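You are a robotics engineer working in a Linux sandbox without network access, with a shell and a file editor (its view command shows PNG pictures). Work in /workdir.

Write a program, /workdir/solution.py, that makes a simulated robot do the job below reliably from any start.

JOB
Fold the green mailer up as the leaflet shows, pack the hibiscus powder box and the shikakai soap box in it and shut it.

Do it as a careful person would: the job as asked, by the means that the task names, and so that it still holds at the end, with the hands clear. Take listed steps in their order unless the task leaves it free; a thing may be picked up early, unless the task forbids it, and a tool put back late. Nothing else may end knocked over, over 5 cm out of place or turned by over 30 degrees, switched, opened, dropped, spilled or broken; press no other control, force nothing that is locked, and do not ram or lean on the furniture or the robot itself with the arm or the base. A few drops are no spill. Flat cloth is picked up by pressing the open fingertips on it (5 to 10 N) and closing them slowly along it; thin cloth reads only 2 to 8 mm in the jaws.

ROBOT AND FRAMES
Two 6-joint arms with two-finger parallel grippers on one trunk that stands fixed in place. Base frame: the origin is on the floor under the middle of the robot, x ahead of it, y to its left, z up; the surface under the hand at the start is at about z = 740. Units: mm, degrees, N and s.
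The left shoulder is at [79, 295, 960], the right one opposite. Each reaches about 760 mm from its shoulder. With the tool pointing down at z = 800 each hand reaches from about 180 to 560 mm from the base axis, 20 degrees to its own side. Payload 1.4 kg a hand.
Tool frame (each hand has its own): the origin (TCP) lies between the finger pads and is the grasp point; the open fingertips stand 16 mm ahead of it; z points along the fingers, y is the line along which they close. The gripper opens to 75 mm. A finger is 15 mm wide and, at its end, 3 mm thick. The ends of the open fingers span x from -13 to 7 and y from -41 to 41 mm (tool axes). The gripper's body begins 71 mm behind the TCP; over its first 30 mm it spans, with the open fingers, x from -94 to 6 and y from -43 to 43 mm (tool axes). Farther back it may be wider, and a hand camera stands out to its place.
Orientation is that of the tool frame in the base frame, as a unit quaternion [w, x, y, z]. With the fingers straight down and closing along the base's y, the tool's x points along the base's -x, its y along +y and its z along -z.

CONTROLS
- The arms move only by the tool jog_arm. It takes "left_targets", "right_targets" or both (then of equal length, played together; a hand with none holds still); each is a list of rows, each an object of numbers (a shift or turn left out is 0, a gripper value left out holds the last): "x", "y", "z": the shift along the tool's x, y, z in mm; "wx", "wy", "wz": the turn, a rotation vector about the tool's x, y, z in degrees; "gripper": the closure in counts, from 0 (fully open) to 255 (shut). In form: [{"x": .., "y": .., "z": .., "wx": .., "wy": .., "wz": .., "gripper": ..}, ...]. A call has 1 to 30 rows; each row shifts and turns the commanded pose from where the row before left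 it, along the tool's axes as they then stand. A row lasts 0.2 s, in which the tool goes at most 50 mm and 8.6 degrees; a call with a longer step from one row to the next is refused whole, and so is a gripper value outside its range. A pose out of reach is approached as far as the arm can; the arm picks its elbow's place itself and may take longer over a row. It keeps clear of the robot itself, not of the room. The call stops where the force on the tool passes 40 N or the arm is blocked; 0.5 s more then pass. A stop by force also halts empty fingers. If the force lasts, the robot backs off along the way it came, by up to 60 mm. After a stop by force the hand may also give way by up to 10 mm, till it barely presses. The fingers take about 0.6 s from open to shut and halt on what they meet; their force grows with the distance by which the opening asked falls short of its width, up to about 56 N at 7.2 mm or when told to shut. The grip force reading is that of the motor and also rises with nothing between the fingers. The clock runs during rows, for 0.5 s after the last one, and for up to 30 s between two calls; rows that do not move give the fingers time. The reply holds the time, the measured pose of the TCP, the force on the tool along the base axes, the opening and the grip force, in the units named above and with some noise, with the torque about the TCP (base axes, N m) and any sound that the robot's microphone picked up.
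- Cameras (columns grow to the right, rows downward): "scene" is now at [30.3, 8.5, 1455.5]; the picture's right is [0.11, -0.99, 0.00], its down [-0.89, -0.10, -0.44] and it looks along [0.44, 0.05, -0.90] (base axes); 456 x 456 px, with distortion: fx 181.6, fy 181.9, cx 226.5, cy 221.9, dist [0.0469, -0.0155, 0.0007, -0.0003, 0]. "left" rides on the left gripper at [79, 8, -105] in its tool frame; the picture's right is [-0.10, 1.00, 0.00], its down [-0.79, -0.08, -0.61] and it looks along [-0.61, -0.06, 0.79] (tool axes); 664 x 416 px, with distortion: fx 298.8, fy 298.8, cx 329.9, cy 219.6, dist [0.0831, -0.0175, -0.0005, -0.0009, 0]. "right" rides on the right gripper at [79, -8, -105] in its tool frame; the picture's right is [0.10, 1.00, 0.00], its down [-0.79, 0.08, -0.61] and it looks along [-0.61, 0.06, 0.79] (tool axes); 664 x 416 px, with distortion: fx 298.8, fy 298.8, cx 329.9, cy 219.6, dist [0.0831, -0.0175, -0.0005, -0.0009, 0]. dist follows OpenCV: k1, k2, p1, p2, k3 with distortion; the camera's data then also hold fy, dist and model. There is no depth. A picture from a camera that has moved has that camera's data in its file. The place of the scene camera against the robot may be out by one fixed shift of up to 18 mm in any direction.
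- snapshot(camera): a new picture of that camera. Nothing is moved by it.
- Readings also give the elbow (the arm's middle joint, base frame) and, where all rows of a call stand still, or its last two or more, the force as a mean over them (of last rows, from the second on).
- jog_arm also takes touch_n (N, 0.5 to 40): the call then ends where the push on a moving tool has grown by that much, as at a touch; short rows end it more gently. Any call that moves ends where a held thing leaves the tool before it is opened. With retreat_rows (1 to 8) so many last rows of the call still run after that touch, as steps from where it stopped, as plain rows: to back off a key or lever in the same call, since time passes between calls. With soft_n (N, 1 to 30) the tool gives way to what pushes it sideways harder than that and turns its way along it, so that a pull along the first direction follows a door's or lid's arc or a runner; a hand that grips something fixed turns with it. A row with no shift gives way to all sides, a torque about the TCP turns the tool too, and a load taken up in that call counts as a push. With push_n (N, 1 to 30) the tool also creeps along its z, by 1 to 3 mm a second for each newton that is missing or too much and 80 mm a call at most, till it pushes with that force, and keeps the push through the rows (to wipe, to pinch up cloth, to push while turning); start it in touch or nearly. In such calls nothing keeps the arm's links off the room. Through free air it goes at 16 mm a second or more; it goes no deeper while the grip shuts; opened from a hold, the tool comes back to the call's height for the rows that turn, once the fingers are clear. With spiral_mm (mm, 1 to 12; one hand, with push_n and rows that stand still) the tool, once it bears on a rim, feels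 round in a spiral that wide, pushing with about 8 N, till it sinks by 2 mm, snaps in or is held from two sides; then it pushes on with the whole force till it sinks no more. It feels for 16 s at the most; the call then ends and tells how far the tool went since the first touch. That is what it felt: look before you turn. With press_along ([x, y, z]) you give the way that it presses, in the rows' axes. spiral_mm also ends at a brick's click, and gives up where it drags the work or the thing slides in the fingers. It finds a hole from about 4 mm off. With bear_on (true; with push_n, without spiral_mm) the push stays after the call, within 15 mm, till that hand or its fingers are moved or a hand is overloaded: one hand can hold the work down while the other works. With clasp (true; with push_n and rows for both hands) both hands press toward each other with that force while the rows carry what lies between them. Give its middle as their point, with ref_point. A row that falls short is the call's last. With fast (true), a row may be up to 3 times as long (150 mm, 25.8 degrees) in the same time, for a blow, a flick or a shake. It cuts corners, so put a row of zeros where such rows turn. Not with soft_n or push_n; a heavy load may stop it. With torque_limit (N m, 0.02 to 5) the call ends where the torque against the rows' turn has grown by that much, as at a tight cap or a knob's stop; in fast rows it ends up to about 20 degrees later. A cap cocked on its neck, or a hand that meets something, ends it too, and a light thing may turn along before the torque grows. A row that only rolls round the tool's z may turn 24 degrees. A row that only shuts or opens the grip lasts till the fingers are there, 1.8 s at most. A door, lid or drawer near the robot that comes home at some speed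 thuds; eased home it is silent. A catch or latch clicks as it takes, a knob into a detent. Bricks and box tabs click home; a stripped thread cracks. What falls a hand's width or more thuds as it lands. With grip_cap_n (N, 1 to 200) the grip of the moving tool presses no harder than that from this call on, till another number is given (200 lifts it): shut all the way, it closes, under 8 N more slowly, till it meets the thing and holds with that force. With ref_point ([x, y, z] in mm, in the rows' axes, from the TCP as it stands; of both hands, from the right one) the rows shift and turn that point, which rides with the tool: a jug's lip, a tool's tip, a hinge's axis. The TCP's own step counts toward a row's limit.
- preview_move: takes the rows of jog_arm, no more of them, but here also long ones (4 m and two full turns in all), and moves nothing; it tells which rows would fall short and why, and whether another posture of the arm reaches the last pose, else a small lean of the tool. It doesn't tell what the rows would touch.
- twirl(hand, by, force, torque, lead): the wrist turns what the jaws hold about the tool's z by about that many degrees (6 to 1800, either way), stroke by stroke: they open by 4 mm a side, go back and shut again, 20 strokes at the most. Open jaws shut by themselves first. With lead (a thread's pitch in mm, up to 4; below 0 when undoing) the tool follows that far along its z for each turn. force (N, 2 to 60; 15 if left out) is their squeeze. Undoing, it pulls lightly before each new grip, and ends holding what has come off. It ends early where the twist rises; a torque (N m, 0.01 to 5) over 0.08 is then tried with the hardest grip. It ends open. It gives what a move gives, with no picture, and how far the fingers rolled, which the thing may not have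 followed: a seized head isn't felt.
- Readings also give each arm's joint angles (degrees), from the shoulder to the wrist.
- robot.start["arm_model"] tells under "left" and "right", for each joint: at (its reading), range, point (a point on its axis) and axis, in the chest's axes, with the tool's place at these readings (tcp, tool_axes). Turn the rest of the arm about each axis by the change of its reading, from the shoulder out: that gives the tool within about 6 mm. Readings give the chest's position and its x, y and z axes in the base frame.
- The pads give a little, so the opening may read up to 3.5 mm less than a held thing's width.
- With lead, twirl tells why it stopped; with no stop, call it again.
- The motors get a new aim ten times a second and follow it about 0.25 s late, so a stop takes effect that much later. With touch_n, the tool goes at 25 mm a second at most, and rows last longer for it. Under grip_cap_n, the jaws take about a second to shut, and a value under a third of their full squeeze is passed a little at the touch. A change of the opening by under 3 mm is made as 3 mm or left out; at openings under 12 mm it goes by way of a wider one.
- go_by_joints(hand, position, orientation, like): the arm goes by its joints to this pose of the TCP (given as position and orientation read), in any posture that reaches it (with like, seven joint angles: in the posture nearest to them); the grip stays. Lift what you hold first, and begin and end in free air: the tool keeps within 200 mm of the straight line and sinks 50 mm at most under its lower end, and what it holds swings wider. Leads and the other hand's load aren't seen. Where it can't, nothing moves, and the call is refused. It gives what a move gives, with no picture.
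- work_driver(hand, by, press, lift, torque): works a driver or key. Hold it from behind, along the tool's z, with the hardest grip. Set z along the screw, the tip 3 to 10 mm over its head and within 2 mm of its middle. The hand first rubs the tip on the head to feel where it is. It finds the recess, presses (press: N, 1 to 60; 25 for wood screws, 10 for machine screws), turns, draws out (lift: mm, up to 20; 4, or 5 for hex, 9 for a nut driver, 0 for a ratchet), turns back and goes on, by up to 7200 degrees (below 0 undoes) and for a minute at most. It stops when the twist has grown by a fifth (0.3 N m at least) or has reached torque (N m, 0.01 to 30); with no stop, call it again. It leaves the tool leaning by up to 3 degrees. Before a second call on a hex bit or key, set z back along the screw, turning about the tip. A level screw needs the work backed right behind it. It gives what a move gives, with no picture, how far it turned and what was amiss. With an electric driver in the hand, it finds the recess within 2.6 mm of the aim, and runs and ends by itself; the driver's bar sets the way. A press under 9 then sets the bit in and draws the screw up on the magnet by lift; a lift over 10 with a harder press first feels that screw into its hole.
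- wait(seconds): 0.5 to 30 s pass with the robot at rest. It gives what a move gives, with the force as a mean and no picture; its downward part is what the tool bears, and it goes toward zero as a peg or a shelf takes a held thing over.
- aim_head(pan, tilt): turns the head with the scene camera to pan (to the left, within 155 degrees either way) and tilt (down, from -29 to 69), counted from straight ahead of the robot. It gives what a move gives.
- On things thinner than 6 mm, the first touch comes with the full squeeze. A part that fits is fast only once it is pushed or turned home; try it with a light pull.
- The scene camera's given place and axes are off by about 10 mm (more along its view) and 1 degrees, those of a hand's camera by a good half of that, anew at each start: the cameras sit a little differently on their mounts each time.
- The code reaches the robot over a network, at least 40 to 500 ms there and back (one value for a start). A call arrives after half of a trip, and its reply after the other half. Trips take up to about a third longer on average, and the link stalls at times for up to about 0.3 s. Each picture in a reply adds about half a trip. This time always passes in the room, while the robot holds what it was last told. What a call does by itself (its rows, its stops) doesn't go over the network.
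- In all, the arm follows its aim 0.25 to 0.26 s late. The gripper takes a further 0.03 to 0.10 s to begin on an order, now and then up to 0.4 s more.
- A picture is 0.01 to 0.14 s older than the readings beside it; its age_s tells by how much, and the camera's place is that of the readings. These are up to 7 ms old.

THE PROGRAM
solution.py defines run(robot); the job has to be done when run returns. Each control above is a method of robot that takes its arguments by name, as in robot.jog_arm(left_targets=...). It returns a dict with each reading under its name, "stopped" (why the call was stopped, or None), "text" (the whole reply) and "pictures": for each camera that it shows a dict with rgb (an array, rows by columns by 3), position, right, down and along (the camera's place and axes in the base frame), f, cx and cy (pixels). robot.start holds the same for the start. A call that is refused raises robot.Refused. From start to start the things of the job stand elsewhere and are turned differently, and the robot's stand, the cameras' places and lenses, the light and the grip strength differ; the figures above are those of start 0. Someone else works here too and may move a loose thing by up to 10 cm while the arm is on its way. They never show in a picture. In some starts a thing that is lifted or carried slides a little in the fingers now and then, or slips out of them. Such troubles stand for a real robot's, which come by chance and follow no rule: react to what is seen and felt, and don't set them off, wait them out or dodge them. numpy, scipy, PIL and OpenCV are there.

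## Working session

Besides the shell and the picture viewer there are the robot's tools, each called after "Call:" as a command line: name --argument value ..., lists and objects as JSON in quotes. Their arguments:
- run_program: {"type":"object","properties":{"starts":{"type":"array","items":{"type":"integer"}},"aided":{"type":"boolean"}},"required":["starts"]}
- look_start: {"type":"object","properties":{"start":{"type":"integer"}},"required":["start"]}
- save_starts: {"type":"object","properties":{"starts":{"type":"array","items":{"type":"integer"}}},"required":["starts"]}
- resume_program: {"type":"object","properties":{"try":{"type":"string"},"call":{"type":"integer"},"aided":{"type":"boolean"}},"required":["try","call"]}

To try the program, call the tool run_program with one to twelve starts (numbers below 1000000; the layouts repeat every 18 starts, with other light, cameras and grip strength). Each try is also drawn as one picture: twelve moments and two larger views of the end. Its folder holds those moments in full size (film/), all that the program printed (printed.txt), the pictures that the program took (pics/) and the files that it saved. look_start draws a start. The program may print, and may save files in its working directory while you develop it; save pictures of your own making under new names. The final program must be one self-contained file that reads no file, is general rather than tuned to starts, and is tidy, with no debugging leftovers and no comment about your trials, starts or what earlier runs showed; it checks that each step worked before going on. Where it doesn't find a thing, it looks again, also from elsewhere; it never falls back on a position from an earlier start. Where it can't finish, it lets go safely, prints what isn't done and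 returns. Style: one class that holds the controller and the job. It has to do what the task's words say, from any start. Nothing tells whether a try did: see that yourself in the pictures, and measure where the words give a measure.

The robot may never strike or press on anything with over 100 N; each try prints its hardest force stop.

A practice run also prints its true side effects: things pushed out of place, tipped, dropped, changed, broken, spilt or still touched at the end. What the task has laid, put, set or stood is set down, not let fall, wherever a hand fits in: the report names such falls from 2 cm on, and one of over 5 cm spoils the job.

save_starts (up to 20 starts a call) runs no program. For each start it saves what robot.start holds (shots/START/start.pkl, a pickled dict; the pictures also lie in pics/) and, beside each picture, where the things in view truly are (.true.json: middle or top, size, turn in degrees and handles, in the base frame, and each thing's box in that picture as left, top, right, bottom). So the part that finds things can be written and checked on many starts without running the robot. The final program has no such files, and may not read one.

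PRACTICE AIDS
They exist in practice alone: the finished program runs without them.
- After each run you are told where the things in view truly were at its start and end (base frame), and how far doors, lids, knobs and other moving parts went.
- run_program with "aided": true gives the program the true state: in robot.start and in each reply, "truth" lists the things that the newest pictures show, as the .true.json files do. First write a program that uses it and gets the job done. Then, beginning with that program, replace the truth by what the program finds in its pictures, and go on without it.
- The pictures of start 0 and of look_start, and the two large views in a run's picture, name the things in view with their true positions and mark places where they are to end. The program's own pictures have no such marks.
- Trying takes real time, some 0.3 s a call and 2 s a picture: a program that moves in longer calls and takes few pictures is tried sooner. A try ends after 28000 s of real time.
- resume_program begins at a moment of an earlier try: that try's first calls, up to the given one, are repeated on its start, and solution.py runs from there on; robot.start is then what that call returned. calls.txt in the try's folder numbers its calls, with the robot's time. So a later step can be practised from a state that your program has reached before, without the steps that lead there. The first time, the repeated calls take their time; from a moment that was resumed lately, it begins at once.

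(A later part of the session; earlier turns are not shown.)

View /workdir/runs/110_start318/film.png

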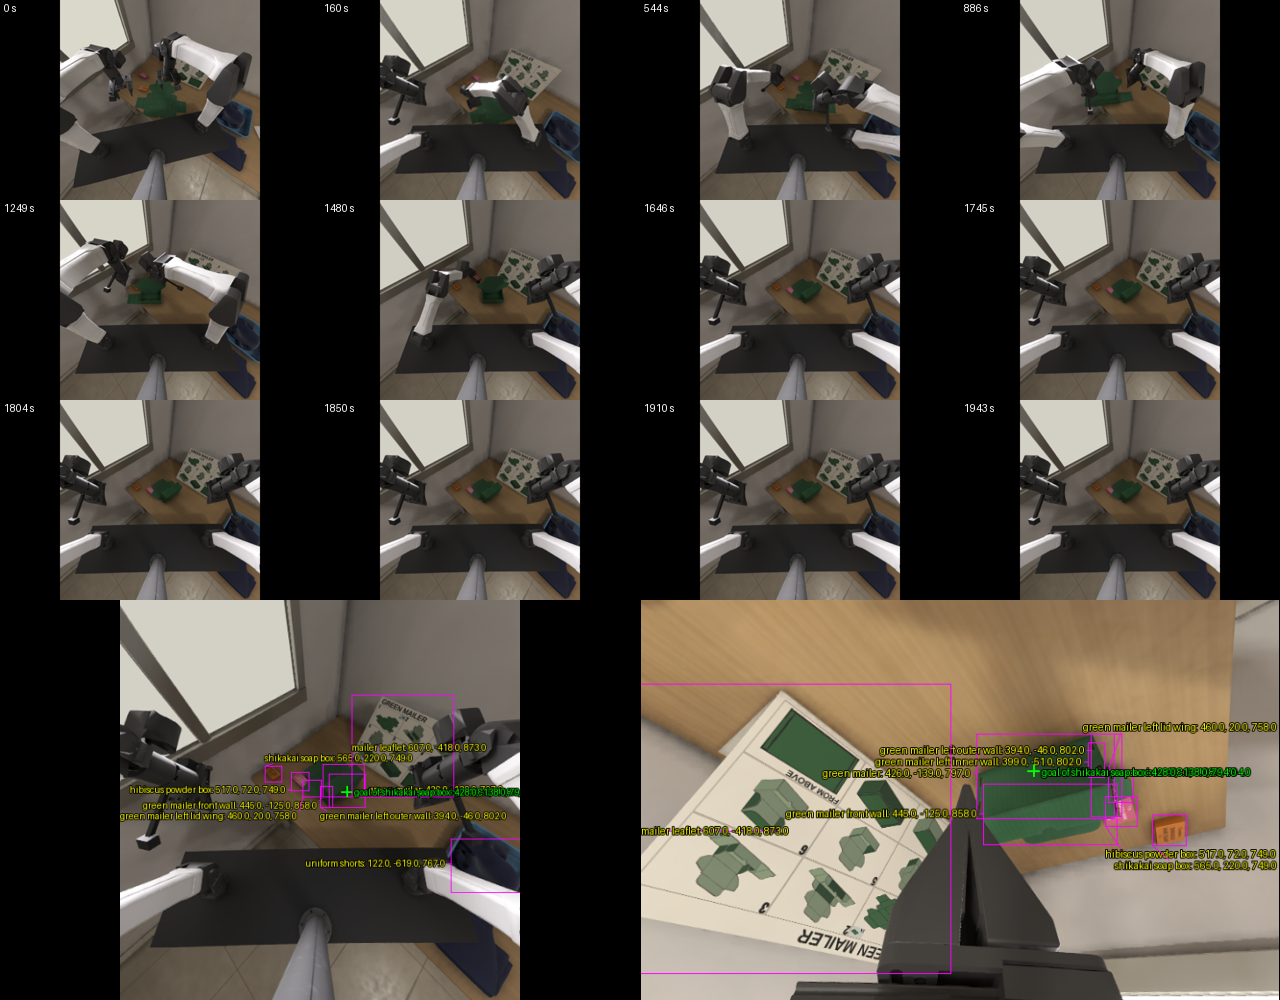

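```bash
cd /workdir; wc -l src/*; cat src/f_folding.py
```

```text
   382 src/a_geometry.py
   419 src/b_vision.py
   473 src/c_control.py
   249 src/d_looking.py
   454 src/e_placing.py
   555 src/f_folding.py
     4 src/g_run.py
  2536 total

    # -------------------------------------------------------------------------------- folding

    def pry(self, name, hinge, out, length, tool, tilts, dwell):
        """Lifts a flat panel a little, so that a finger fits under it.

        One fingertip holds the card down just past the hinge, the other catches the panel's edge, and
        the hand tips over the first, till the panel stands at the last of the tilts.
        """
        hand, axis, outer = self.worker, np.cross(out, Z), np.sign(tool[:, 1] @ out)
        hinge, wide = np.r_[hinge, CARD], length + 9

        def on(place, width, tilt=-2.5, force=0 * Z, share=0.33, **more):
            """The inner fingertip at a place; the outer one bears a share of the force."""
            return Way(place, spin(axis, tilt) @ tool, force, low_corner(tool, -outer * width / 2),
                       torque=np.cross(share * width * out, force), **more)

        self.approach(hand, on(hinge + 50 * Z, wide, opening=wide))
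        for shift in (0, -5, 5):
            place = hinge + shift * out
            self.move(hand, on(place + 9 * Z, wide, opening=wide), cap=200)
            self.settle(hand)
            self.move(hand, on(place - 4 * Z, wide), on(place, wide, force=-19 * Z), step=6)
            self.move(hand, *[on(place, length - 3, force=-19 * Z - out, opening=length - 5)] * 5, cap=22)
            self.grip(hand, length - 14, rows=4, cap=10)
            width = self.opening(hand, length - 3)
            if length - 12 < width < length + 1:
                break
            self.move(hand, on(place, width), on(place + 16 * Z, width), step=8)
        else:
            raise Setback('the edge of the card could not be caught')
        pivot = hinge + out * (length + 1.5 - width)
        for tilt in np.array(tilts) - np.clip(self.fold(name), 0, 10):
            self.move(hand, on(pivot, width, tilt - 2.5, -17 * Z, 0, opening=length - 20, folds={name: tilt}), turn=2)
            if self.reading[hand + '_gripper_force'] < 2.5 and self.script is None:
                break
        else:
            self.dwell(dwell)
        self.grip(hand, FULL_OPENING, rows=2)
        tipped = spin(axis, tilt - 2.5)
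        self.move(hand, on(pivot + tipped @ (8 * Z + 3 * out), width, tilt - 2.5, folds={name: 10}),
                  on(pivot + tipped @ (25 * Z + 8 * out) + 20 * Z, width, tilt - 2.5))
        self.look(hand)

    def take_edge(self, name, hinge, out, length, tool, rise):
        """Pinches a panel that has risen by some degrees, with a tool that would stand upright at 90.

        A low one is first scooped up to 25 degrees; once under its edge the finger leaves the table,
        where it would dig in. Gives the panel's angle and the pinch's distance from the hinge.
        """
        hand, axis, hinge = self.worker, np.cross(out, Z), np.r_[hinge, CARD / 2]
        angle, depth = max(rise, 25), min(23, (length * cos_sin(rise)[1] - CARD) / cos_sin(25)[1])
        raised, tool = spin(axis, angle), spin(axis, angle - 90) @ tool
        point = low_corner(tool, -15 * np.sign(tool[:, 1] @ raised[:, 2]))
        if rise < 20:
            edge = hinge + out * length * cos_sin(rise)[0]
            self.approach(hand, Way(edge + 8 * out + 50 * Z, tool, point=point, opening=30),
                          Way(edge + 8 * out + 6 * Z, tool, point=point))
            self.move(hand, Way(edge + 8 * out, tool, -1.5 * Z, point), Way(edge - 5 * out, tool, -Z - out, point),
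                      *[Way(edge - out * inward + 3 * Z, tool, -out, point) for inward in (6, 7, depth + 2)], step=6)
        else:
            clear = hinge + spin(axis, rise) @ (out * (length + 12) - 11 * Z)
            self.approach(hand, Way(clear + 25 * (out + Z), tool, point=point, opening=30), Way(clear, tool, point=point))
        inside = hinge + raised @ out * (length - depth)
        self.move(hand, Way(inside - raised @ Z * CARD / 2, tool, point=point, folds={name: angle}), step=6)
        self.pinch(hand, Way(inside, tool, point=point * [1, 0, 1]))
        return angle, length - depth

    def raise_front(self):
        """Folds the front wall well past upright, so that it springs back to stand."""
        hand, hinge, tool = self.worker, np.array([22, -56.5, CARD / 2]), leaning(30)
        if self.fold('front') < 6:
            self.look(hand)
            self.pry('front', hinge[:2], -Y, 63, DOWN, (15, 27), 30)
            self.require(self.fold('front') > 6, 'the front wall did not lift')
        start, radius = self.take_edge('front', hinge[:2], -Y, 63, tool, self.fold('front'))

        def turned_to(angle, effort=0.0, opening=None, radius=radius + 3):
            place = hinge - spin(-X, angle) @ Y * radius
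            force = -np.interp(angle, [100, 110], [6, 8]) * effort * Z
            return Way(place, spin(-X, angle - 90) @ tool, force, opening=opening, folds={'front': angle},
                       torque=np.cross(hinge - place, force) - 260 * effort * X)

        for angles in np.array_split(np.linspace(start + 7, 147, 13), 3):
            self.move(hand, *[turned_to(angle, 1) for angle in angles], turn=4)
        self.check_card(hand)
        self.dwell(30)
        self.move(hand, *[turned_to(86 + 61 * share, share) for share in (0.75, 0.5, 0.25, 0)])
        self.move(hand, turned_to(86, opening=30), turned_to(86), turned_to(86), turned_to(86, radius=115))

    def lift_wing(self):
        self.look(self.worker)
        self.pry('wingR', (82, 186), X, 54, leaning(30, 90), (15, 25, 31), 5)

    def raise_back(self, second_hold):
        """Swings the lid, and with it the back wall, up by a wing while the helper holds the blank down."""
        hand, helper, out = self.worker, self.helper, np.array(cos_sin(-25))
        at, flat = np.array([136, 178]) - 16 * out, self.fold('back') < 30

        def scooping(depth, angle, off, opening=None):
            return astride('wingR', {'wingR': angle}, at + (16 - depth) * out, -25, 27 - angle, off, opening=opening)

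        def swung(back, wing, azimuth, force=0, opening=None, away=0):
            way = astride('wingR', {'back': back, 'wingR': wing}, at + away * np.array(cos_sin(azimuth)), azimuth,
                          force=-force * Z, point=TIP / 2, opening=opening)
            return way._replace(tool=astride('wingR', {'back': min(back, 78 + 0.4 * back), 'wingR': wing}, at, azimuth).tool)

        if flat:
            self.hold_down((-20, 20), spin(X, 20) @ leaning(10))
            self.look(hand)
            rise = max(self.fold('wingR'), 6)
            near = scooping(-10, rise, 6, 22)
            self.approach(hand, near._replace(place=near.place + 50 * Z), near)
            self.move(hand, scooping(9, rise, 7), step=6)
            self.move(hand, scooping(11, 27, 9), scooping(24, 27, 8), step=8)
            self.pinch(hand, scooping(24, 27, 0), cap=10)
            self.move(hand, swung(15, 27, -22), swung(30, 25, -10), swung(45, 22, 3), swung(60, 18, 15),
                      swung(75, 12, 25), swung(90, 5, 28, 1), swung(92, 5, 28, 5), step=14, turn=6)
            self.check_card(hand)
            self.lift_off(helper, 30)
            self.hold_down((-200, 20), second_hold)
        else:
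            self.hold_down((-200, 20), second_hold)
            folds = self.fold('back'), self.fold('wingR'), 28
            self.approach(hand, swung(*folds, opening=40, away=70), swung(*folds, away=45))
            self.move(hand, swung(*folds), step=10)
            self.pinch(hand, swung(*folds), cap=10)
        self.move(hand, swung(105, 0, 28, 4), swung(120, -5, 26, 4), swung(135, -10, 24, 4), swung(145, -10, 22, 4),
                  swung(158, -10, 22, 5), step=10, turn=6)
        self.check_card(hand)
        self.dwell(90)
        self.move(hand, swung(145, -10, 22, 3), swung(120, -5, 26, 2), swung(100, 0, 28), swung(86, 0, 28), step=14)
        self.move(hand, *[swung(84, 0, 28, opening=40)] * 2, swung(84, 0, 28, away=60), cap=200)
        self.lift_off(helper, 70)

    def swings(self, flip):
        """The variants of raising the back wall by the wing of one side."""
        holds = leaning(35), spin(X, 10) @ DOWN @ spin(Z, -90), spin(X, 40) @ DOWN @ spin(Z, -90)
        return [sided(partial(self.raise_back, hold), flip) for hold in holds]

    def swing_cost(self, flip):
        scripts = (self.rehearse(variant, {**self.angles, 'front': 87})[0] for variant in self.swings(flip))
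        return min(self.discomfort(script, POSES).min() for script in scripts)

    def hold_down(self, at, tool):
        place = np.r_[at, CARD]
        self.approach(self.helper, Way(place + 65 * Z, tool, opening=0), Way(place + 11 * Z, tool))
        self.move(self.helper, Way(place - 8 * Z, tool), Way(place, tool, -14 * Z), step=8)
        self.holding.add(self.helper)

    def hold_front(self, force):
        """The helper pins the mailer to the table by its front wall, leaning out of the worker's way."""
        self.take_front(self.helper, -42, leaning(42))
        height = self.reached(self.helper)[2]
        self.move(self.helper, *[self.front_grip(-42, leaning(42), height, force=f) for f in (force / 2, force)], step=5)
        self.look(self.worker)

    def push_ear(self, wall):
        """Pushes an ear far in from behind with the shut fingers, so that it springs back square."""
        hand, name, back = self.worker, wall + ' earR', wall == 'back'

        def behind(angle, off=7, push=0.0, down=0.0, up=0, wall_angle=None):
            late = np.clip((angle - 50) / 65, 0, 1)
            folds = {wall: wall_angle or (86 - 6 * late if back else 89), name: angle}
            if back:
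                at, tool = (131.9, 85 - 1.5 * late), along_side(33 + 30 * late, 23 + 21 * late)
            else:
                at, tool = (126.9, -96.5), along_side(33, 18 - 8 * late)
            return Way(on_card(name, folds, *at, -off) + up * np.array([0.5, 0, 1.2]), tool,
                       push * panel_frames(folds)[name][0][:, 2] - back * down * Z, opening=0, folds={name: angle})

        first = behind(min(self.fold(name), 0), 22, wall_angle=self.fold(wall))._replace(folds={})
        self.approach(hand, first._replace(place=first.place + [22, 0, 54]), first)
        self.move(hand, behind(0), behind(15, push=1.5), behind(30, push=1.5), step=8)
        self.move(hand, *[behind(angle, push=1.5, down=angle / 120) for angle in (45, 60, 75, 90)], step=8, turn=4)
        self.move(hand, *[behind(angle, 5, 1.5, 1) for angle in (105, 120, 135, 150)], step=6, turn=4)
        self.dwell(20)
        self.move(hand, behind(130, push=1, down=1), behind(110, push=0.6, down=1), behind(90, push=0.3), behind(78),
                  behind(75, 16), behind(75, 16, up=50), step=12)
        self.expect({name: 88, 'back': min(self.fold('back'), 72)})

    def fold_ears(self):
        self.hold_front(15)
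        for wall in ('back', 'front'):
            if self.fold(wall + ' earR') < EAR_IN:
                self.push_ear(wall)
        self.let_go(self.helper)

    def nudge_back(self):
        """Pushes the lid forward by a wing and lets it come back slowly.

        The back wall then stays upright; if it leans, its ear stands too high for the side to roll over it.
        """
        def behind(angle, off=10, x=122, up=0):
            return Way(on_card('back', {'back': angle}, x, 175, -off) + up * Z, along_side(30, 35), opening=0)

        hand, start = self.worker, self.fold('back')
        self.fly(hand, behind(start, 32, 168, 20))
        self.move(hand, behind(start, 32))
        self.settle(hand, 4, 2)
        self.move(hand, behind(start), behind(87), behind(96), step=6)
        self.move(hand, behind(88), behind(81), behind(75), step=4)
        self.move(hand, behind(75, 22), behind(75, 22, 168, 20))
        self.expect({'back': 84})

    def crease_side(self):
        """Takes a side by its free edge and folds its outer wall, which then stays half way up."""
        hand, rise = self.worker, self.fold('outerR') + self.fold('topR') + self.fold('innerR')
        _, radius = self.take_edge('innerR', (163.1, -5), X, 62.2, along_side(90, 30), max(rise, 7))

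        def bent(angles, force=0.0, opening=None, radius=radius):
            tool, folds = along_side(sum(angles), 30), side_angles(*angles)
            return Way(on_card('innerR', folds, 163.1 + radius, -5), tool, force * spin(-Y, sum(angles)) @ Z,
                       low_corner(tool), opening, folds=folds)

        most, rest = np.array([82, 4, 18]), np.array([40, 0, 5])
        self.move(hand, *[bent((outer, 5, 20), 1.5) for outer in (12, 30, 50, 70)], bent(most, 1.5), turn=4, step=12)
        self.check_card(hand)
        self.dwell(5)
        self.move(hand, *[bent(rest + (most - rest) * share, share) for share in (0.75, 0.5, 0.25, 0)], step=15)
        self.move(hand, bent(rest, opening=30), bent(rest), bent(rest), bent(rest, radius=78), step=10)

    def roll_side(self):
        """Pushes a side up and rolls it over the ears with one finger, till the jaws straddle the wall.

        A side that is already bent far over is pushed up by its outer wall instead.
        """
        hand, start = self.worker, (self.fold('outerR'), self.fold('topR'), self.fold('innerR'))

        def pushing(angles, tilt, opening, force=(0, 0), radius=40, off=0, panel='innerR'):
            tool, folds, finger = along_side(tilt, 28), side_angles(*angles), -1 if panel == 'innerR' else 1
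            point = low_corner(tool, finger * np.sign(tool[0, 1]) * (opening / 2 + 1))
            return Way(on_card(panel, folds, PANELS[panel].hinge[0] + radius, 3, -CARD / 2 - off), tool,
                       np.array([force[0], 0, force[1]]), point, opening, folds=folds)

        def raising(outer, tilt, force=0, off=0):
            return pushing((outer, *start[1:]), tilt, 55, (-force, 0), 48, off, 'outerR')

        def tucking(top, inner):
            reach = 95.5 - on_card('innerR', side_angles(90, top, inner), 207.1, 0, -CARD / 2)[0]
            return pushing((90, top, inner), 90, reach, (0, -3), 44)

        if start[1] + start[2] < 60:
            near = pushing(start, 28, 20, off=22)
            ways = [pushing(start, 28, 20), pushing(((start[0] + 90) / 2, 5, 18), 45, 40, (-1, 0)),
                    pushing((90, 10, 22), 60, 60, (-2, -1)), pushing((90, 35, 35), 75, 75, (-2, -3)),
                    pushing((90, 55, 45), 88, 75, (-1, -4))]
        else:
            near = raising(start[0], 33, off=18)
            ways = [raising(start[0], 33), raising((start[0] + 90) / 2, 42, 2), raising(90, 52, 4), raising(90, 80, 3)]
        self.approach(hand, near._replace(place=near.place + [25, 0, 40]), near)
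        self.move(hand, *ways, step=9, turn=5)
        self.move(hand, *[tucking(*angles) for angles in ((65, 55), (72, 65), (78, 75)) for _ in range(3)], step=5)
< truncated lines 263-278 >
..., on_wall(20, 48), *[on_wall(12, 48)] * 2,
                          on_wall(12), step=8, cap=200)
            for _ in range(5):
                self.move(hand, *[on_wall(0)] * 8, cap=200)
                if self.opening(hand, 8.7) < 12:
                    break
                self.move(hand, *[on_wall(self.opening(hand, 8.7) + 5, height) for height in (26, 26, 34)], step=4)
            self.require(6 < self.opening(hand, 8.7) < 12, 'the side wall is not in the jaws')
            self.move(hand, *[on_wall(0)] * 6, cap=squeeze)
            start = self.reached(hand)[2]
            for force in (12, 18, 22, 25, 28, 31):
                self.move(hand, *[on_wall(None, start, force)] * 2, step=3)
                if self.reached(hand)[2] < 21 or (self.clicks >= 2 and force >= 22):
                    break
            self.move(hand, *[on_wall(None, self.reached(hand)[2] + 4)] * 2, step=6)
            if stroke and self.clicks >= 2:
                break
        self.move(hand, *[self.goal[hand]._replace(opening=26)] * 3, on_wall(26, 110), cap=200)

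    def fold_side(self):
        def rise():
            return self.fold('outerR') + self.fold('topR') + self.fold('innerR')

        self.hold_front(18)
        if self.fold('outerR') > STANDING:
            self.clicks = 2
            self.approach(self.worker, self.on_wall(26, 110), self.on_wall(26, 80))
            self.move(self.worker, self.on_wall(26), step=12)
        else:
            if self.fold('outerR') < 20:
                for _ in range(2):
                    if rise() < 4:
                        self.pry('innerR', (163.1, 0), X, 62.2, leaning(26, 90), (15, 25, 33), 3)
                self.require(4 < rise() < 60, 'the side did not lift')
                self.crease_side()
            for _ in range(3):
                if not self.locked('L' if self.flip > 0 else 'R'):
                    self.nudge_back()
                self.look(self.worker)
                if self.fold('back') > 82:
                    break
            self.require(self.fold('outerR') > 20, 'the side did not stay up')
            self.require(self.fold('back') > 81 - len(self.failed_at), 'the back wall leans')
            self.clicks, self.loose_grip = 0, True
            self.roll_side()
        self.seat_side()
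        self.loose_grip = False
        if self.clicks >= 2:
            self.clicked.add('R' if self.flip > 0 else 'L')
        self.expect({'back': 89, 'back earR': 90, 'front earR': 90})
        self.let_go(self.helper)

    def locked(self, side):
        """A side that is not held by its tabs springs half way down again."""
        return side in self.clicked and self.angles['outer' + side] > STANDING

    def is_packed(self, name):
        return name in self.packed

    def pack(self, name, slot):
        """Brings a box in under the standing lid and slides it to the back, out of the tuck flap's way."""
        hand = self.worker

        def at(height, y=3):
            return Way(np.array([slot, y, CARD + height]), leaning(PACKING_LEAN, 90), point=PAD_CENTRE)

        def deliver():
            self.approach(hand, at(130, y=-70), at(105, y=-15), at(90, y=-4))
            self.set_down(hand, name, at, at(10, y=11)._replace(force=Y))
            self.move(hand, at(90, y=-4), at(130, y=-70), step=15)

        if self.script is not None:
            return deliver()
        for _ in range(3):
            self.locate_box(name)
            self.rest(self.helper)
            grips = self.box_grips(name, [hand], [PACKING_LEAN])
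            if grips:
                self.transfer(name, grips[0], deliver)
                return self.spot_boxes(self.view('scene'))
            self.park(name, NOWHERE, [hand])
        raise Setback(f'the {name} cannot be gripped')

    def crease_flap(self, name, at, azimuth, most, effort):
        """Pinches a flap of the standing lid and bends it, so that it stays about half way in.

        effort gives the force and the torque for a place of the fingers.
        """
        hand, start, rest = self.worker, self.fold(name), 0.56 * most
        lid = {'back': self.fold('back'), 'lid': self.fold('lid')}

        def bent(angle, share=0.0, away=0, opening=None):
            way = astride(name, {**lid, name: angle}, at + away * np.array(cos_sin(azimuth)), azimuth, opening=opening)
            force, torque = effort(way.place)
            return way._replace(force=share * force, torque=share * torque)

        self.approach(hand, bent(start, away=62, opening=36), bent(start, away=33))
        self.move(hand, bent(start), step=10)
        self.pinch(hand, bent(start))
        self.move(hand, bent(start + 15, 0.8), *[bent(angle, 1) for angle in np.linspace(start + 25, most, 8)], turn=4)
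        self.check_card(hand)
        self.dwell(4)
        self.move(hand, bent((most + rest) / 2, 0.5), bent(rest), bent(rest, opening=36), bent(rest), bent(rest),
                  bent(rest, away=48), turn=5)
        self.look(hand)
        self.require(self.fold(name) > 25, 'a flap did not stay bent')

    def squeeze_flap(self, name, hinge, inward, edge, lean, torque, lever, give=0):
        """Folds a half bent flap over with one finger while the other stands behind the lid.

        The finger works at a lever from the hinge; give is how far the lid leans along meanwhile.
        Stops at 138 degrees and gives the function that makes the ways for further angles.
        """
        hand, start = self.worker, self.fold(name)
        first = min(start, 85)
        rotation, origin = panel_frames(self.mirrored(self.angles))['lid']
        cos_lean, sin_lean = cos_sin(lean)
        tool = rotation @ pointing(inward * cos_lean - edge * sin_lean,
                                   (edge * cos_lean + inward * sin_lean) * (1 if name == 'tuck' else -1))

        def squeezed(angle, effort=0.0, gap=1, radius=lever, away=0, opening=None):
            c, s = cos_sin(angle)
            height = radius * s - CARD / 2 * c + give * np.interp(angle, [first, 90, 102, 138], [0, 1, 0.9, 0])
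            depth = -radius * c - CARD / 2 * s - 6 * sin_lean - away
            opening = opening or height + CARD / 2 + gap
            return Way(rotation @ (hinge + inward * depth + Z * (height - opening / 2)) + origin, tool,
                       rotation @ (inward * s + Z * max(c, 0)) * effort * torque / radius, opening=opening,
                       folds={name: angle})

        self.approach(hand, squeezed(first, gap=10, away=45), squeezed(first, gap=10, away=16))
        self.move(hand, *[squeezed(angle, np.interp(angle, [start, start + 35], [0.1, 0.9]), 10)
                          for angle in np.linspace(first, 90, 5)], step=5)
        self.move(hand, squeezed(102, 1, 8), squeezed(114, 1, 5), squeezed(126, 1), step=4, cap=20)
        self.move(hand, *[squeezed(138, 1)] * 3, step=4)
        return squeezed

    def fold_wing(self):
        hand = self.worker
        self.hold_front(15)
        if self.fold('wingR') < 35:
            self.crease_flap('wingR', np.array([114, 182]), 35, 102, lambda place: (0 * Z, -190 * Z))
        squeezed = self.squeeze_flap('wingR', np.array([82, 183, 0]), -X, Y, 25, 200, 39)
        self.move(hand, *[squeezed(150, 1, radius=42)] * 2, *[squeezed(153, 1, radius=40)] * 4, step=4)
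        self.dwell(25)
        self.move(hand, *[way for way in (squeezed(150, 0.8, radius=42), squeezed(135, 0.6), squeezed(125, 0.4, 4),
                                          squeezed(116, 0.3, opening=50)) for _ in range(2)], step=6, cap=200)
        self.move(hand, *[squeezed(116, 0.3, opening=opening) for opening in (56, 62, 68)])
        self.move(hand, squeezed(100, opening=68), squeezed(80, opening=68), step=2)
        self.move(hand, squeezed(80, away=45, opening=68))
        self.expect({'wingR': 92})
        self.let_go(self.helper)

    def on_lid(self, angle, off=1.5, force=0):
        return Way(LID_HINGE + spin(X, angle) @ [-45, off, 75], spin(Y, -35) @ spin(X, 10) @ DOWN, -force * Z,
                   opening=0, folds={'lid': angle})

    def lower_lid(self):
        """Lowers the lid with the tuck flap squeezed under it, and lets the flap spring against the front wall.

        The flap is not folded flat, for it is its spring that keeps the lid down, and the finger stays
        short of its edge, which would catch on the pad like a barb. The helper lets go before the
        squeeze, as the flap would come down on its gripper, and is left on the lid.
        """
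        hand, helper, push = self.worker, self.helper, 1.2 * Y - 3 * Z
        if self.fold('tuck') < 30:
            self.hold_front(15)
            self.crease_flap('tuck', np.array([57, 264.7]), 45, 76,
                             lambda place: (push, 215 * X + np.cross(([0, 57, 174] - place) * (Y + Z), push)))
            self.let_go(helper)
            self.rest(helper)
            self.look(hand)
        upright, give = self.fold('lid') < 16, np.interp(self.fold('tuck'), [50, 80], [12, 0])
        held = self.squeeze_flap('tuck', np.array([20, 229.3, 0]), -Y, X, 40, 215 * upright, 44, give)(138)
        self.require((held.place - self.reached(hand)) @ held.tool[:, 2] < 15, 'the tuck flap did not fold')
        start = self.fold('lid')
        outward = spin(X, start) @ Z
        excess = np.clip((held.place - self.reached(hand)) @ outward + 4, 0, 12)
        held = held._replace(place=held.place + upright * excess * outward)

        def lowered(angle, effort=0.0, opening=None, away=0, up=0, tuck=130):
            tool = spin(X, angle - start) @ held.tool
            place = LID_HINGE + spin(X, angle - start) @ (held.place - LID_HINGE + up * Y) - away * tool[:, 2]
            force = spin(X, angle) @ [0, -np.interp(angle, [0, 25], [1, 2.8]), -np.interp(angle, [0, 45], [5, 1.5])]
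            return Way(place, tool, effort * force, opening=opening, folds={'lid': angle, 'tuck': tuck})

        self.loose_grip = True
        self.move(hand, lowered(start, 0.7 * upright), step=4)
        self.holding.add(hand)
        for angle in np.linspace(start, TUCKED, 11)[1:]:
            self.move(hand, lowered(angle, min(1, (angle - start) / (0.7 * abs(start) + 1))), turn=3)
        self.approach(helper, self.on_lid(TUCKED, 60), self.on_lid(TUCKED, 14))
        self.move(helper, self.on_lid(TUCKED, 0, 3), step=4)
        self.move(hand, *[lowered(TUCKED, 0, held.opening + 8, 0, 4)] * 2, lowered(TUCKED, 0, None, 25, 4, 110),
                  lowered(TUCKED, 0, None, 50, 4, 103), lowered(TUCKED, 0, None, 55, 35, 103), step=6)
        self.loose_grip = False

    def shut(self):
        """Gets the tuck flap in behind the front wall, then presses the lid home.

        The finger presses and rises where it has come to lie, since a pull along the lid would free the flap.
        """
        def in_place(rise, force=0):
            return on_lid(91, 0, force)._replace(place=self.reached(helper) + rise * Z)

        helper, on_lid, start = self.helper, self.on_lid, self.fold('lid')
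        if start < TUCKED:
            self.lower_lid()
        else:
            self.approach(helper, on_lid(start, 60), on_lid(start, 14))
        self.move(helper, *[on_lid(angle, 0, force) for angle, force in ((75, 4), (83, 5)) if angle > start],
                  on_lid(90, 0, 6), step=4)
        self.move(helper, *[in_place(-3, 12)] * 2, step=4)
        self.dwell(30)
        self.move(helper, in_place(0, 3), in_place(4), in_place(14), step=2)
        self.move(helper, in_place(60))
        self.expect({'lid': 91, 'tuck': 89})

    # ------------------------------------------------------------------------------- the job

    def stages(self, swing_flip):
        def folded(least, *names):
            return lambda: all(self.angles[name] >= least for name in names)

        def ears(side):
            return 'back ear' + side, 'front ear' + side

        sides, walls = (('right', 'R', 1), ('left', 'L', -1)), ('front', 'back', 'lid')
        wing = 'wingR' if swing_flip > 0 else 'wingL'
        return [
            Stage('the front wall is not up', folded(74, 'front'), ('front', 'front earR', 'front earL'),
                  [Variant(flip, hand, self.raise_front) for flip, hand in product((1, -1), SIDE)]),
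            Stage('the lid is not lifted', folded(6, wing), (wing,),
                  [Variant(swing_flip, hand, self.lift_wing) for hand in SIDE]),
            Stage('the back wall is not up', folded(74, 'back'), (*walls, *ears('R'), *ears('L'), 'wingR', 'wingL'),
                  self.swings(swing_flip)),
            *[Stage(f'the {word} ears are not in', folded(EAR_IN, *ears(side)), (*walls, *ears('R'), *ears('L')),
                    [sided(self.fold_ears, flip)]) for word, side, flip in sides],
            *[Stage(f'the {word} side is not locked', partial(self.locked, side),
                    (*walls, *ears(side), 'outer' + side, 'top' + side, 'inner' + side),
                    [sided(self.fold_side, flip)]) for word, side, flip in sides],
            *[Stage(f'the {name} is not packed', partial(self.is_packed, name), ('lid',),
                    [Variant(1, hand, partial(self.pack, name, slot), name) for hand in SIDE])
              for name, slot in zip(BOXES, (30, -32))],
            *[Stage(f'the {word} wing is not in', folded(83, 'wing' + side), ('lid', 'wing' + side),
                    [sided(self.fold_wing, flip)]) for word, side, flip in sides],
            Stage('the lid is not shut', folded(86, 'lid'), ('lid', 'tuck'),
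                  [sided(self.shut, flip) for flip in (1, -1)])]

    def attempt(self, stage):
        """Tries a stage till a look shows it done."""
        trouble, self.moving, self.failed_at = 'it did not hold', stage.folds, []
        for attempt in range(ATTEMPTS + 1):
            try:
                if attempt:
                    self.look()
                if stage.done():
                    return
                if attempt:
                    self.failed_at.append(self.pose)
                if attempt < ATTEMPTS:
                    self.flip, self.worker, action, _ = self.prepare(stage)
                    self.rest(*SIDE)
                    action()
            except Setback as setback:
                trouble = str(setback)
                self.recover()
        raise Setback(trouble)

    def begin(self):
        """Gets to know the place, and gives the stages as they suit it."""
        self.survey()
        self.calibrate()
        stages = self.stages(min((1, -1), key=self.swing_cost))
        self.foresee(stages)
        return stages

    def do(self):
        left = self.stages(1)
        try:
            left = self.begin()
            while left:
                self.later_zones.pop(left[0].title, None)
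                self.attempt(left[0])
                left.pop(0)
        except Setback as setback:
            print(f'Not finished ({setback}):', '; '.join(stage.title for stage in left))
        self.recover()
```

```bash
cd /workdir; cat src/d_looking.py src/g_run.py
```

```text
    # -------------------------------------------------------------------------------- looking

    def view(self, camera):
        picture = self.robot.snapshot(camera=camera)['pictures'][camera]
        arms = [self.balls(hand, self.joints(hand), self.reading[hand + '_opening']) for hand in SIDE]
        if camera == 'scene':
            given = nearest_rotation(np.transpose([picture[key] for key in ('right', 'down', 'along')]))
            axes, place = self.scene_camera or (given, np.array(picture['position'], float))
        else:
            axes, place = camera_pose(camera, self.errors[camera], self.joints(camera))
        view = make_view(picture, axes, place, arms, self.wood[camera] if self.scene_camera else guess_wood(picture))
        self.wood[camera] = view.wood
        return view

    def viewpoints(self, hand, points, heights, opening, screens=None):
        """Free postures from which the hand's camera sees the points; screens are panels that may hide them.

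        Gives the postures, the cameras' axes and places, and the share of the points in sight.
        """
        count, middle = 4000, points.mean(0)
        leans = self.random.uniform([-40, -45, 0], [40, 10, 0], (count, 3))
        tools = from_vector(leans) @ spin(Z, self.random.uniform(-120, 120, count)) @ DOWN
        tcps = self.random.uniform([-260, -260, heights[0]], [160, 260, heights[1]], (count, 3))
        q, margin = readings_for(hand, self.errors[hand], tcps + np.r_[middle[:2], TABLE], tools)
        q = q[margin > 10]
        axes, places = camera_pose(hand, self.errors[hand], q)
        local = (points - places[:, None]) @ axes
        right, down = np.moveaxis(local[..., :2] / np.maximum(local[..., 2:], 1), -1, 0)
        free = (down < -0.2) | (abs(right) > 0.1 + opening / 250 + 0.8 * (down + 0.2))
        free &= (abs(right) < 0.95) & (down > -0.64) & (down < 0.55) & (local[..., 2] > 130)
        if screens:
            free &= np.transpose([first_panel(point, places - point, screens) < 0 for point in points])
        share = np.mean(free, 1)**(3 if screens else 1)
        best = np.argsort(-share)[:250]
        best = best[self.clearance(hand, q[best], opening) > 28]
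        self.require(len(best) > 0, 'there is no place to look from')
        return q[best], axes[best], places[best], share[best]

    def close_view(self, hand, points, earlier=(), heights=(90, 300), screens=None):
        """A picture of the points from near by, from another side than the earlier views.

        The lid is not looked at edge on, as its cut edge has the colour of the table. Once it is
        down it is looked at from behind, for only then does its free edge stand out against the table.
        """
        q, _, places, share = self.viewpoints(hand, points, heights, 0, screens)
        sight = places - points.mean(0)
        merit = share / np.sqrt(norm(sight)) * np.minimum(1, unit(sight)[:, 2] / 0.7)
        rotation, origin = placed_frames(self.pose, self.angles)['lid']
        merit *= np.minimum(1, 0.6 + 2 * abs(unit(places - rotation @ (190 * Y) - origin) @ rotation[:, 2]))
        if self.angles['lid'] > TUCKED:
            merit *= np.exp(8 * np.minimum(unit(sight) @ spin(Z, self.pose[2])[:, 1], 0.4))
        for view in earlier:
            merit *= np.minimum(1, 0.3 + norm(unit(sight) - unit(view.place - points.mean(0))))
        merit *= 1 - 0.001 * abs(q - self.joints(hand)).max(1)
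        self.travel(hand, q[np.argmax(merit)], 0)
        return self.view(hand)

    def card_points(self):
        return placed(card_samples(self.angles), self.pose)

    def roughly(self, scene, reach=120, turn=40):
        """The mailer's fit as the scene camera shows it."""
        starts = self.pose, search_pose([scene], self.pose, self.angles, reach, turn)
        return max((fit_mailer([scene], [(0.1, 0.01)], start, self.angles, {}, (3, 2, 2)) for start in starts),
                   key=lambda fit: fit.share)

    def mailer_moved(self):
        scene = self.view('scene')
        stayed = fit_mailer([scene], [(0.1, 0.01)], self.pose, self.angles, {}, (2, 2))
        if stayed.share > 0.6:
            return False
        found = self.roughly(scene)
        return pose_gap(found.pose, self.pose) > 15 and found.share > stayed.share + 0.15

    @staticmethod
    def loose_folds(angles):
        """The folds that are not shut in by a standing side."""
        return [name for name in FOLDS if name[:-1] not in ('top', 'inner', 'back ear', 'front ear')
                or angles['outer' + name[-1]] < STANDING]

    def read_folds(self, views, pose):
        """Fits the mailer to the views, trying each fold that is being worked on through its whole range."""
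        doubts = [(1, 0.2)] * len(views)

        def fitted(pose, angles, reaches):
            spreads = {name: 4 for name in self.loose_folds(angles) if angles[name] != 0}
            return fit_mailer(views, doubts, pose, angles, spreads, reaches)

        fit = fitted(pose, self.angles, (9, 5, 3))
        angles = fit.angles
        for side in 'RL':
            if 'outer' + side in self.moving and angles['outer' + side] > 10:
                angles = scan_folds(fit.views, fit.pose, angles, ['outer' + side, 'top' + side, 'inner' + side], SIDE_SHAPES)
        for name in [name for name in self.loose_folds(angles) if name in self.moving]:
            least = -12 if 'ear' in name or 'wing' in name else 0
            angles = scan_folds(fit.views, fit.pose, angles, [name], np.arange(least, 125, 4.0)[:, None])
        return fitted(fit.pose, angles, (5, 3, 2))

    def look(self, *hands):
        """Measures the mailer's pose and folds with the cameras of free hands."""
        if self.script is not None:
            return
        hands, views = (hands or tuple(SIDE)) * 2, []
        for attempt in range(3):
            for hand in hands[:2]:
                views.append(self.close_view(hand, self.card_points(), views))
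            starts = [self.pose, search_pose(views[-2:], self.pose, self.angles, 40, 16)]
            if pose_gap(*starts) < 6:
                starts.pop()
            fit = max((self.read_folds(views[-3:], start) for start in starts), key=lambda fit: fit.share)
            if fit.share > 0.62 - 0.1 * attempt:
                self.pose, self.angles = fit.pose, fit.angles
                return
            if not self.holding:
                self.rest(*SIDE)
                self.pose = self.roughly(self.view('scene'), 160, 70).pose
        raise Setback('the mailer cannot be made out')

    def on_the_table(self, point):
        return self.room is None or on_map(self.room.support, point) > -30

    def in_mailer(self, point):
        return np.all(abs((point - on_table(self.pose)[1]) @ spin(Z, self.pose[2]))[:2] < [72, 38])

    def spot_boxes(self, scene):
        """Notes where the scene camera shows the boxes that were not yet packed."""
        for name in sorted(set(BOXES) - self.packed):
            found = find_box(scene, name, self.on_the_table)
            if found and len(self.clicked) == 2 and self.in_mailer(on_table(found[0])[1]):
                self.packed.add(name)
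            elif found and found[1] < 5:
                self.boxes[name] = found[0]

    def glance(self):
        """A quick look from above at the mailer and the boxes."""
        scene = self.view('scene')
        self.pose = self.roughly(scene).pose
        self.spot_boxes(scene)

    def locate_box(self, name):
        """Measures a box's pose with a hand's camera, searching for it if it is not where it was."""
        views, screens = [], placed_frames(self.pose, self.angles)
        for attempt, searching in enumerate((False, False, False, True, True, False, False)):
            if attempt or name not in self.boxes:
                self.rest(*SIDE)
                self.spot_boxes(self.view('scene'))
                self.require(name not in self.packed, f'the {name} already lies in the mailer')
            if searching or name not in self.boxes:
                hand, heights = list(SIDE)[attempt % 2], (200, 320)
                points = MAP_POINTS[::12, ::12][self.room.support[::12, ::12] > 0]
                points = points[norm(points - ARM_BASE[hand]) < 750]
            else:
                hand, heights = 'left' if self.boxes[name][1] > 0 else 'right', (70, 240)
                hand = OTHER[hand] if attempt in (2, 6) and abs(self.boxes[name][1]) < 250 else hand
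                points = box_corners(name, self.boxes[name])
                points += 0.3 * (points - points.mean(0)) * [1, 1, 0]
            views.append(self.close_view(hand, points, views, heights, screens))
            found = find_box(views[-1], name, self.on_the_table)
            if found and found[1] < (8 if searching or name not in self.boxes else 2.5):
                self.boxes[name] = found[0]
                if found[1] < 2.5:
                    return
        if name in self.boxes:
            self.slide_aside(6 * np.maximum(300 - norm((POSES - self.boxes[name])[..., :2]), 0))
        raise Setback(f'the {name} cannot be found')

    def survey(self):
        """Finds the blank, the boxes and the free room from above, with the arms drawn in."""
        for hand in SIDE:
            chain = forward(hand, np.linspace(self.joints(hand), REST, 16))
            self.play(hand, [(tcp, tool, FULL_OPENING) for tcp, tool in zip(chain.tcp, chain.tool)])
        for pan, tilt in ((0, 60), (-30, 55), (30, 55)):
            self.call('aim_head', pan=pan, tilt=tilt)
            scene = self.view('scene')
            self.pose = np.array([390.0, -100, 0])
            fit = self.roughly(scene, 220, 180)
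            if fit.share > 0.3:
                self.pose = fit.pose
                self.spot_boxes(scene)
                self.room = map_room(scene, [], self.pose, self.boxes.values())
                return scene
        raise Setback('the flat mailer is not in sight')

    def sight_blank(self, hand, count, taken):
        """Pictures of the flat blank and the fingertips from postures that differ much."""
        q, axes, places, share = self.viewpoints(hand, self.card_points(), (55, 130), FULL_OPENING)
        tips = CAMERA_AXES[hand].T @ (FINGER_END * [[1, 1, 1], [1, -1, 1]] - CAMERA_PLACE[hand]).T
        sight = np.swapaxes(axes @ tips, 1, 2)
        behind = places[:, None] + sight * (TABLE - places[:, None, 2:]) / np.minimum(sight[..., 2:], -1)
        card = depth_inside(panel_at((MAP_POINTS - on_table(self.pose)[1]) @ spin(Z, self.pose[2])) >= 0)
        on_card = np.mean(on_map(card, behind) > 35, 1)
        weights, chosen = np.array([2, 2, 1, 1, 1, 0.6]), []
        for i in range(count):
            apart = cdist(q * weights, np.array([REST, *taken, *chosen]) * weights).min(1)
            chosen.append(q[np.argmax(apart * np.minimum(share, 0.6)**2 * (1 + on_card * (10 if taken else i % 2 * 3)))])
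        sightings, fingertips = [], []
        for posture in sorted(chosen, key=lambda posture: posture[5]):
            self.travel(hand, posture, FULL_OPENING)
            view = self.view(hand)
            starts = (search_turn(view, self.pose), self.pose), (view, search_pose([view], self.pose, {}, 60, 12))
            fit = max((fit_mailer([seen], [(12, 3)], pose, self.angles, {}, (20, 12, 6, 4, 3, 2))
                       for seen, pose in starts), key=lambda fit: fit.share)
            fingertips += [(hand, view, *tip) for tip in find_fingertips(view, hand)]
            if fit.share > 0.6 and len(fit.edges[0].panel) > 50:
                sightings.append((hand, self.joints(hand), view, fit.edges[0]))
        self.rest(hand)
        return sightings, fingertips

    def calibrate(self):
        """Learns how arms and cameras differ from their readings, with the flat blank as the pattern."""
        sightings, fingertips = [], []
        for _ in range(4):
            scene = self.view('scene')
            before = self.roughly(scene).pose
            for hand in SIDE:
                taken = [q for seen_by, q, _, _ in sightings if seen_by == hand]
                if len(taken) < 6 or sum(tip[0] == hand for tip in fingertips) < 3:
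                    more, tips = self.sight_blank(hand, max(8 - len(taken), 4), taken)
                    sightings, fingertips = sightings + more, fingertips + tips
            scene = self.view('scene')
            after = self.roughly(scene).pose
            if pose_gap(after, before) > 6:
                self.pose, sightings = after, []
                continue
            for _ in range(2):
                pose, errors, misfits = solve_arm_errors(self.errors, self.pose, sightings, fingertips)
                sightings = [sighting for sighting, misfit in zip(sightings, misfits) if misfit < 1.5]
                if len(sightings) == len(misfits):
                    break
            if all(sum(s[0] == hand for s in sightings) >= 6 and sum(t[0] == hand for t in fingertips) >= 3
                   for hand in SIDE):
                self.pose, self.errors = pose, errors
                self.align_scene(scene, after, sightings)
                return
        raise Setback('the cameras could not be calibrated')

    def align_scene(self, scene, apparent, sightings):
        """Corrects the scene camera so that it agrees with the hands, and maps the room again."""
        for doubt in ((0.1, 0.01), (10, 0.7)):
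            fit = fit_mailer([scene], [doubt], apparent, self.angles, {}, (3, 2, 2))
            turn, apparent = spin(Z, self.pose[2] - fit.pose[2]), self.pose
            place = turn @ (fit.views[0].place - on_table(fit.pose)[1]) + on_table(self.pose)[1]
            scene = scene._replace(axes=turn @ fit.views[0].axes, place=place)
        self.scene_camera = scene.axes, scene.place
        self.spot_boxes(scene)
        views = [view._replace(**dict(zip(('axes', 'place'), camera_pose(hand, self.errors[hand], q))))
                 for hand, q, view, _ in sightings]
        self.room = map_room(scene, views, self.pose, self.boxes.values())


def run(robot):
    MailerJob(robot).do()
```

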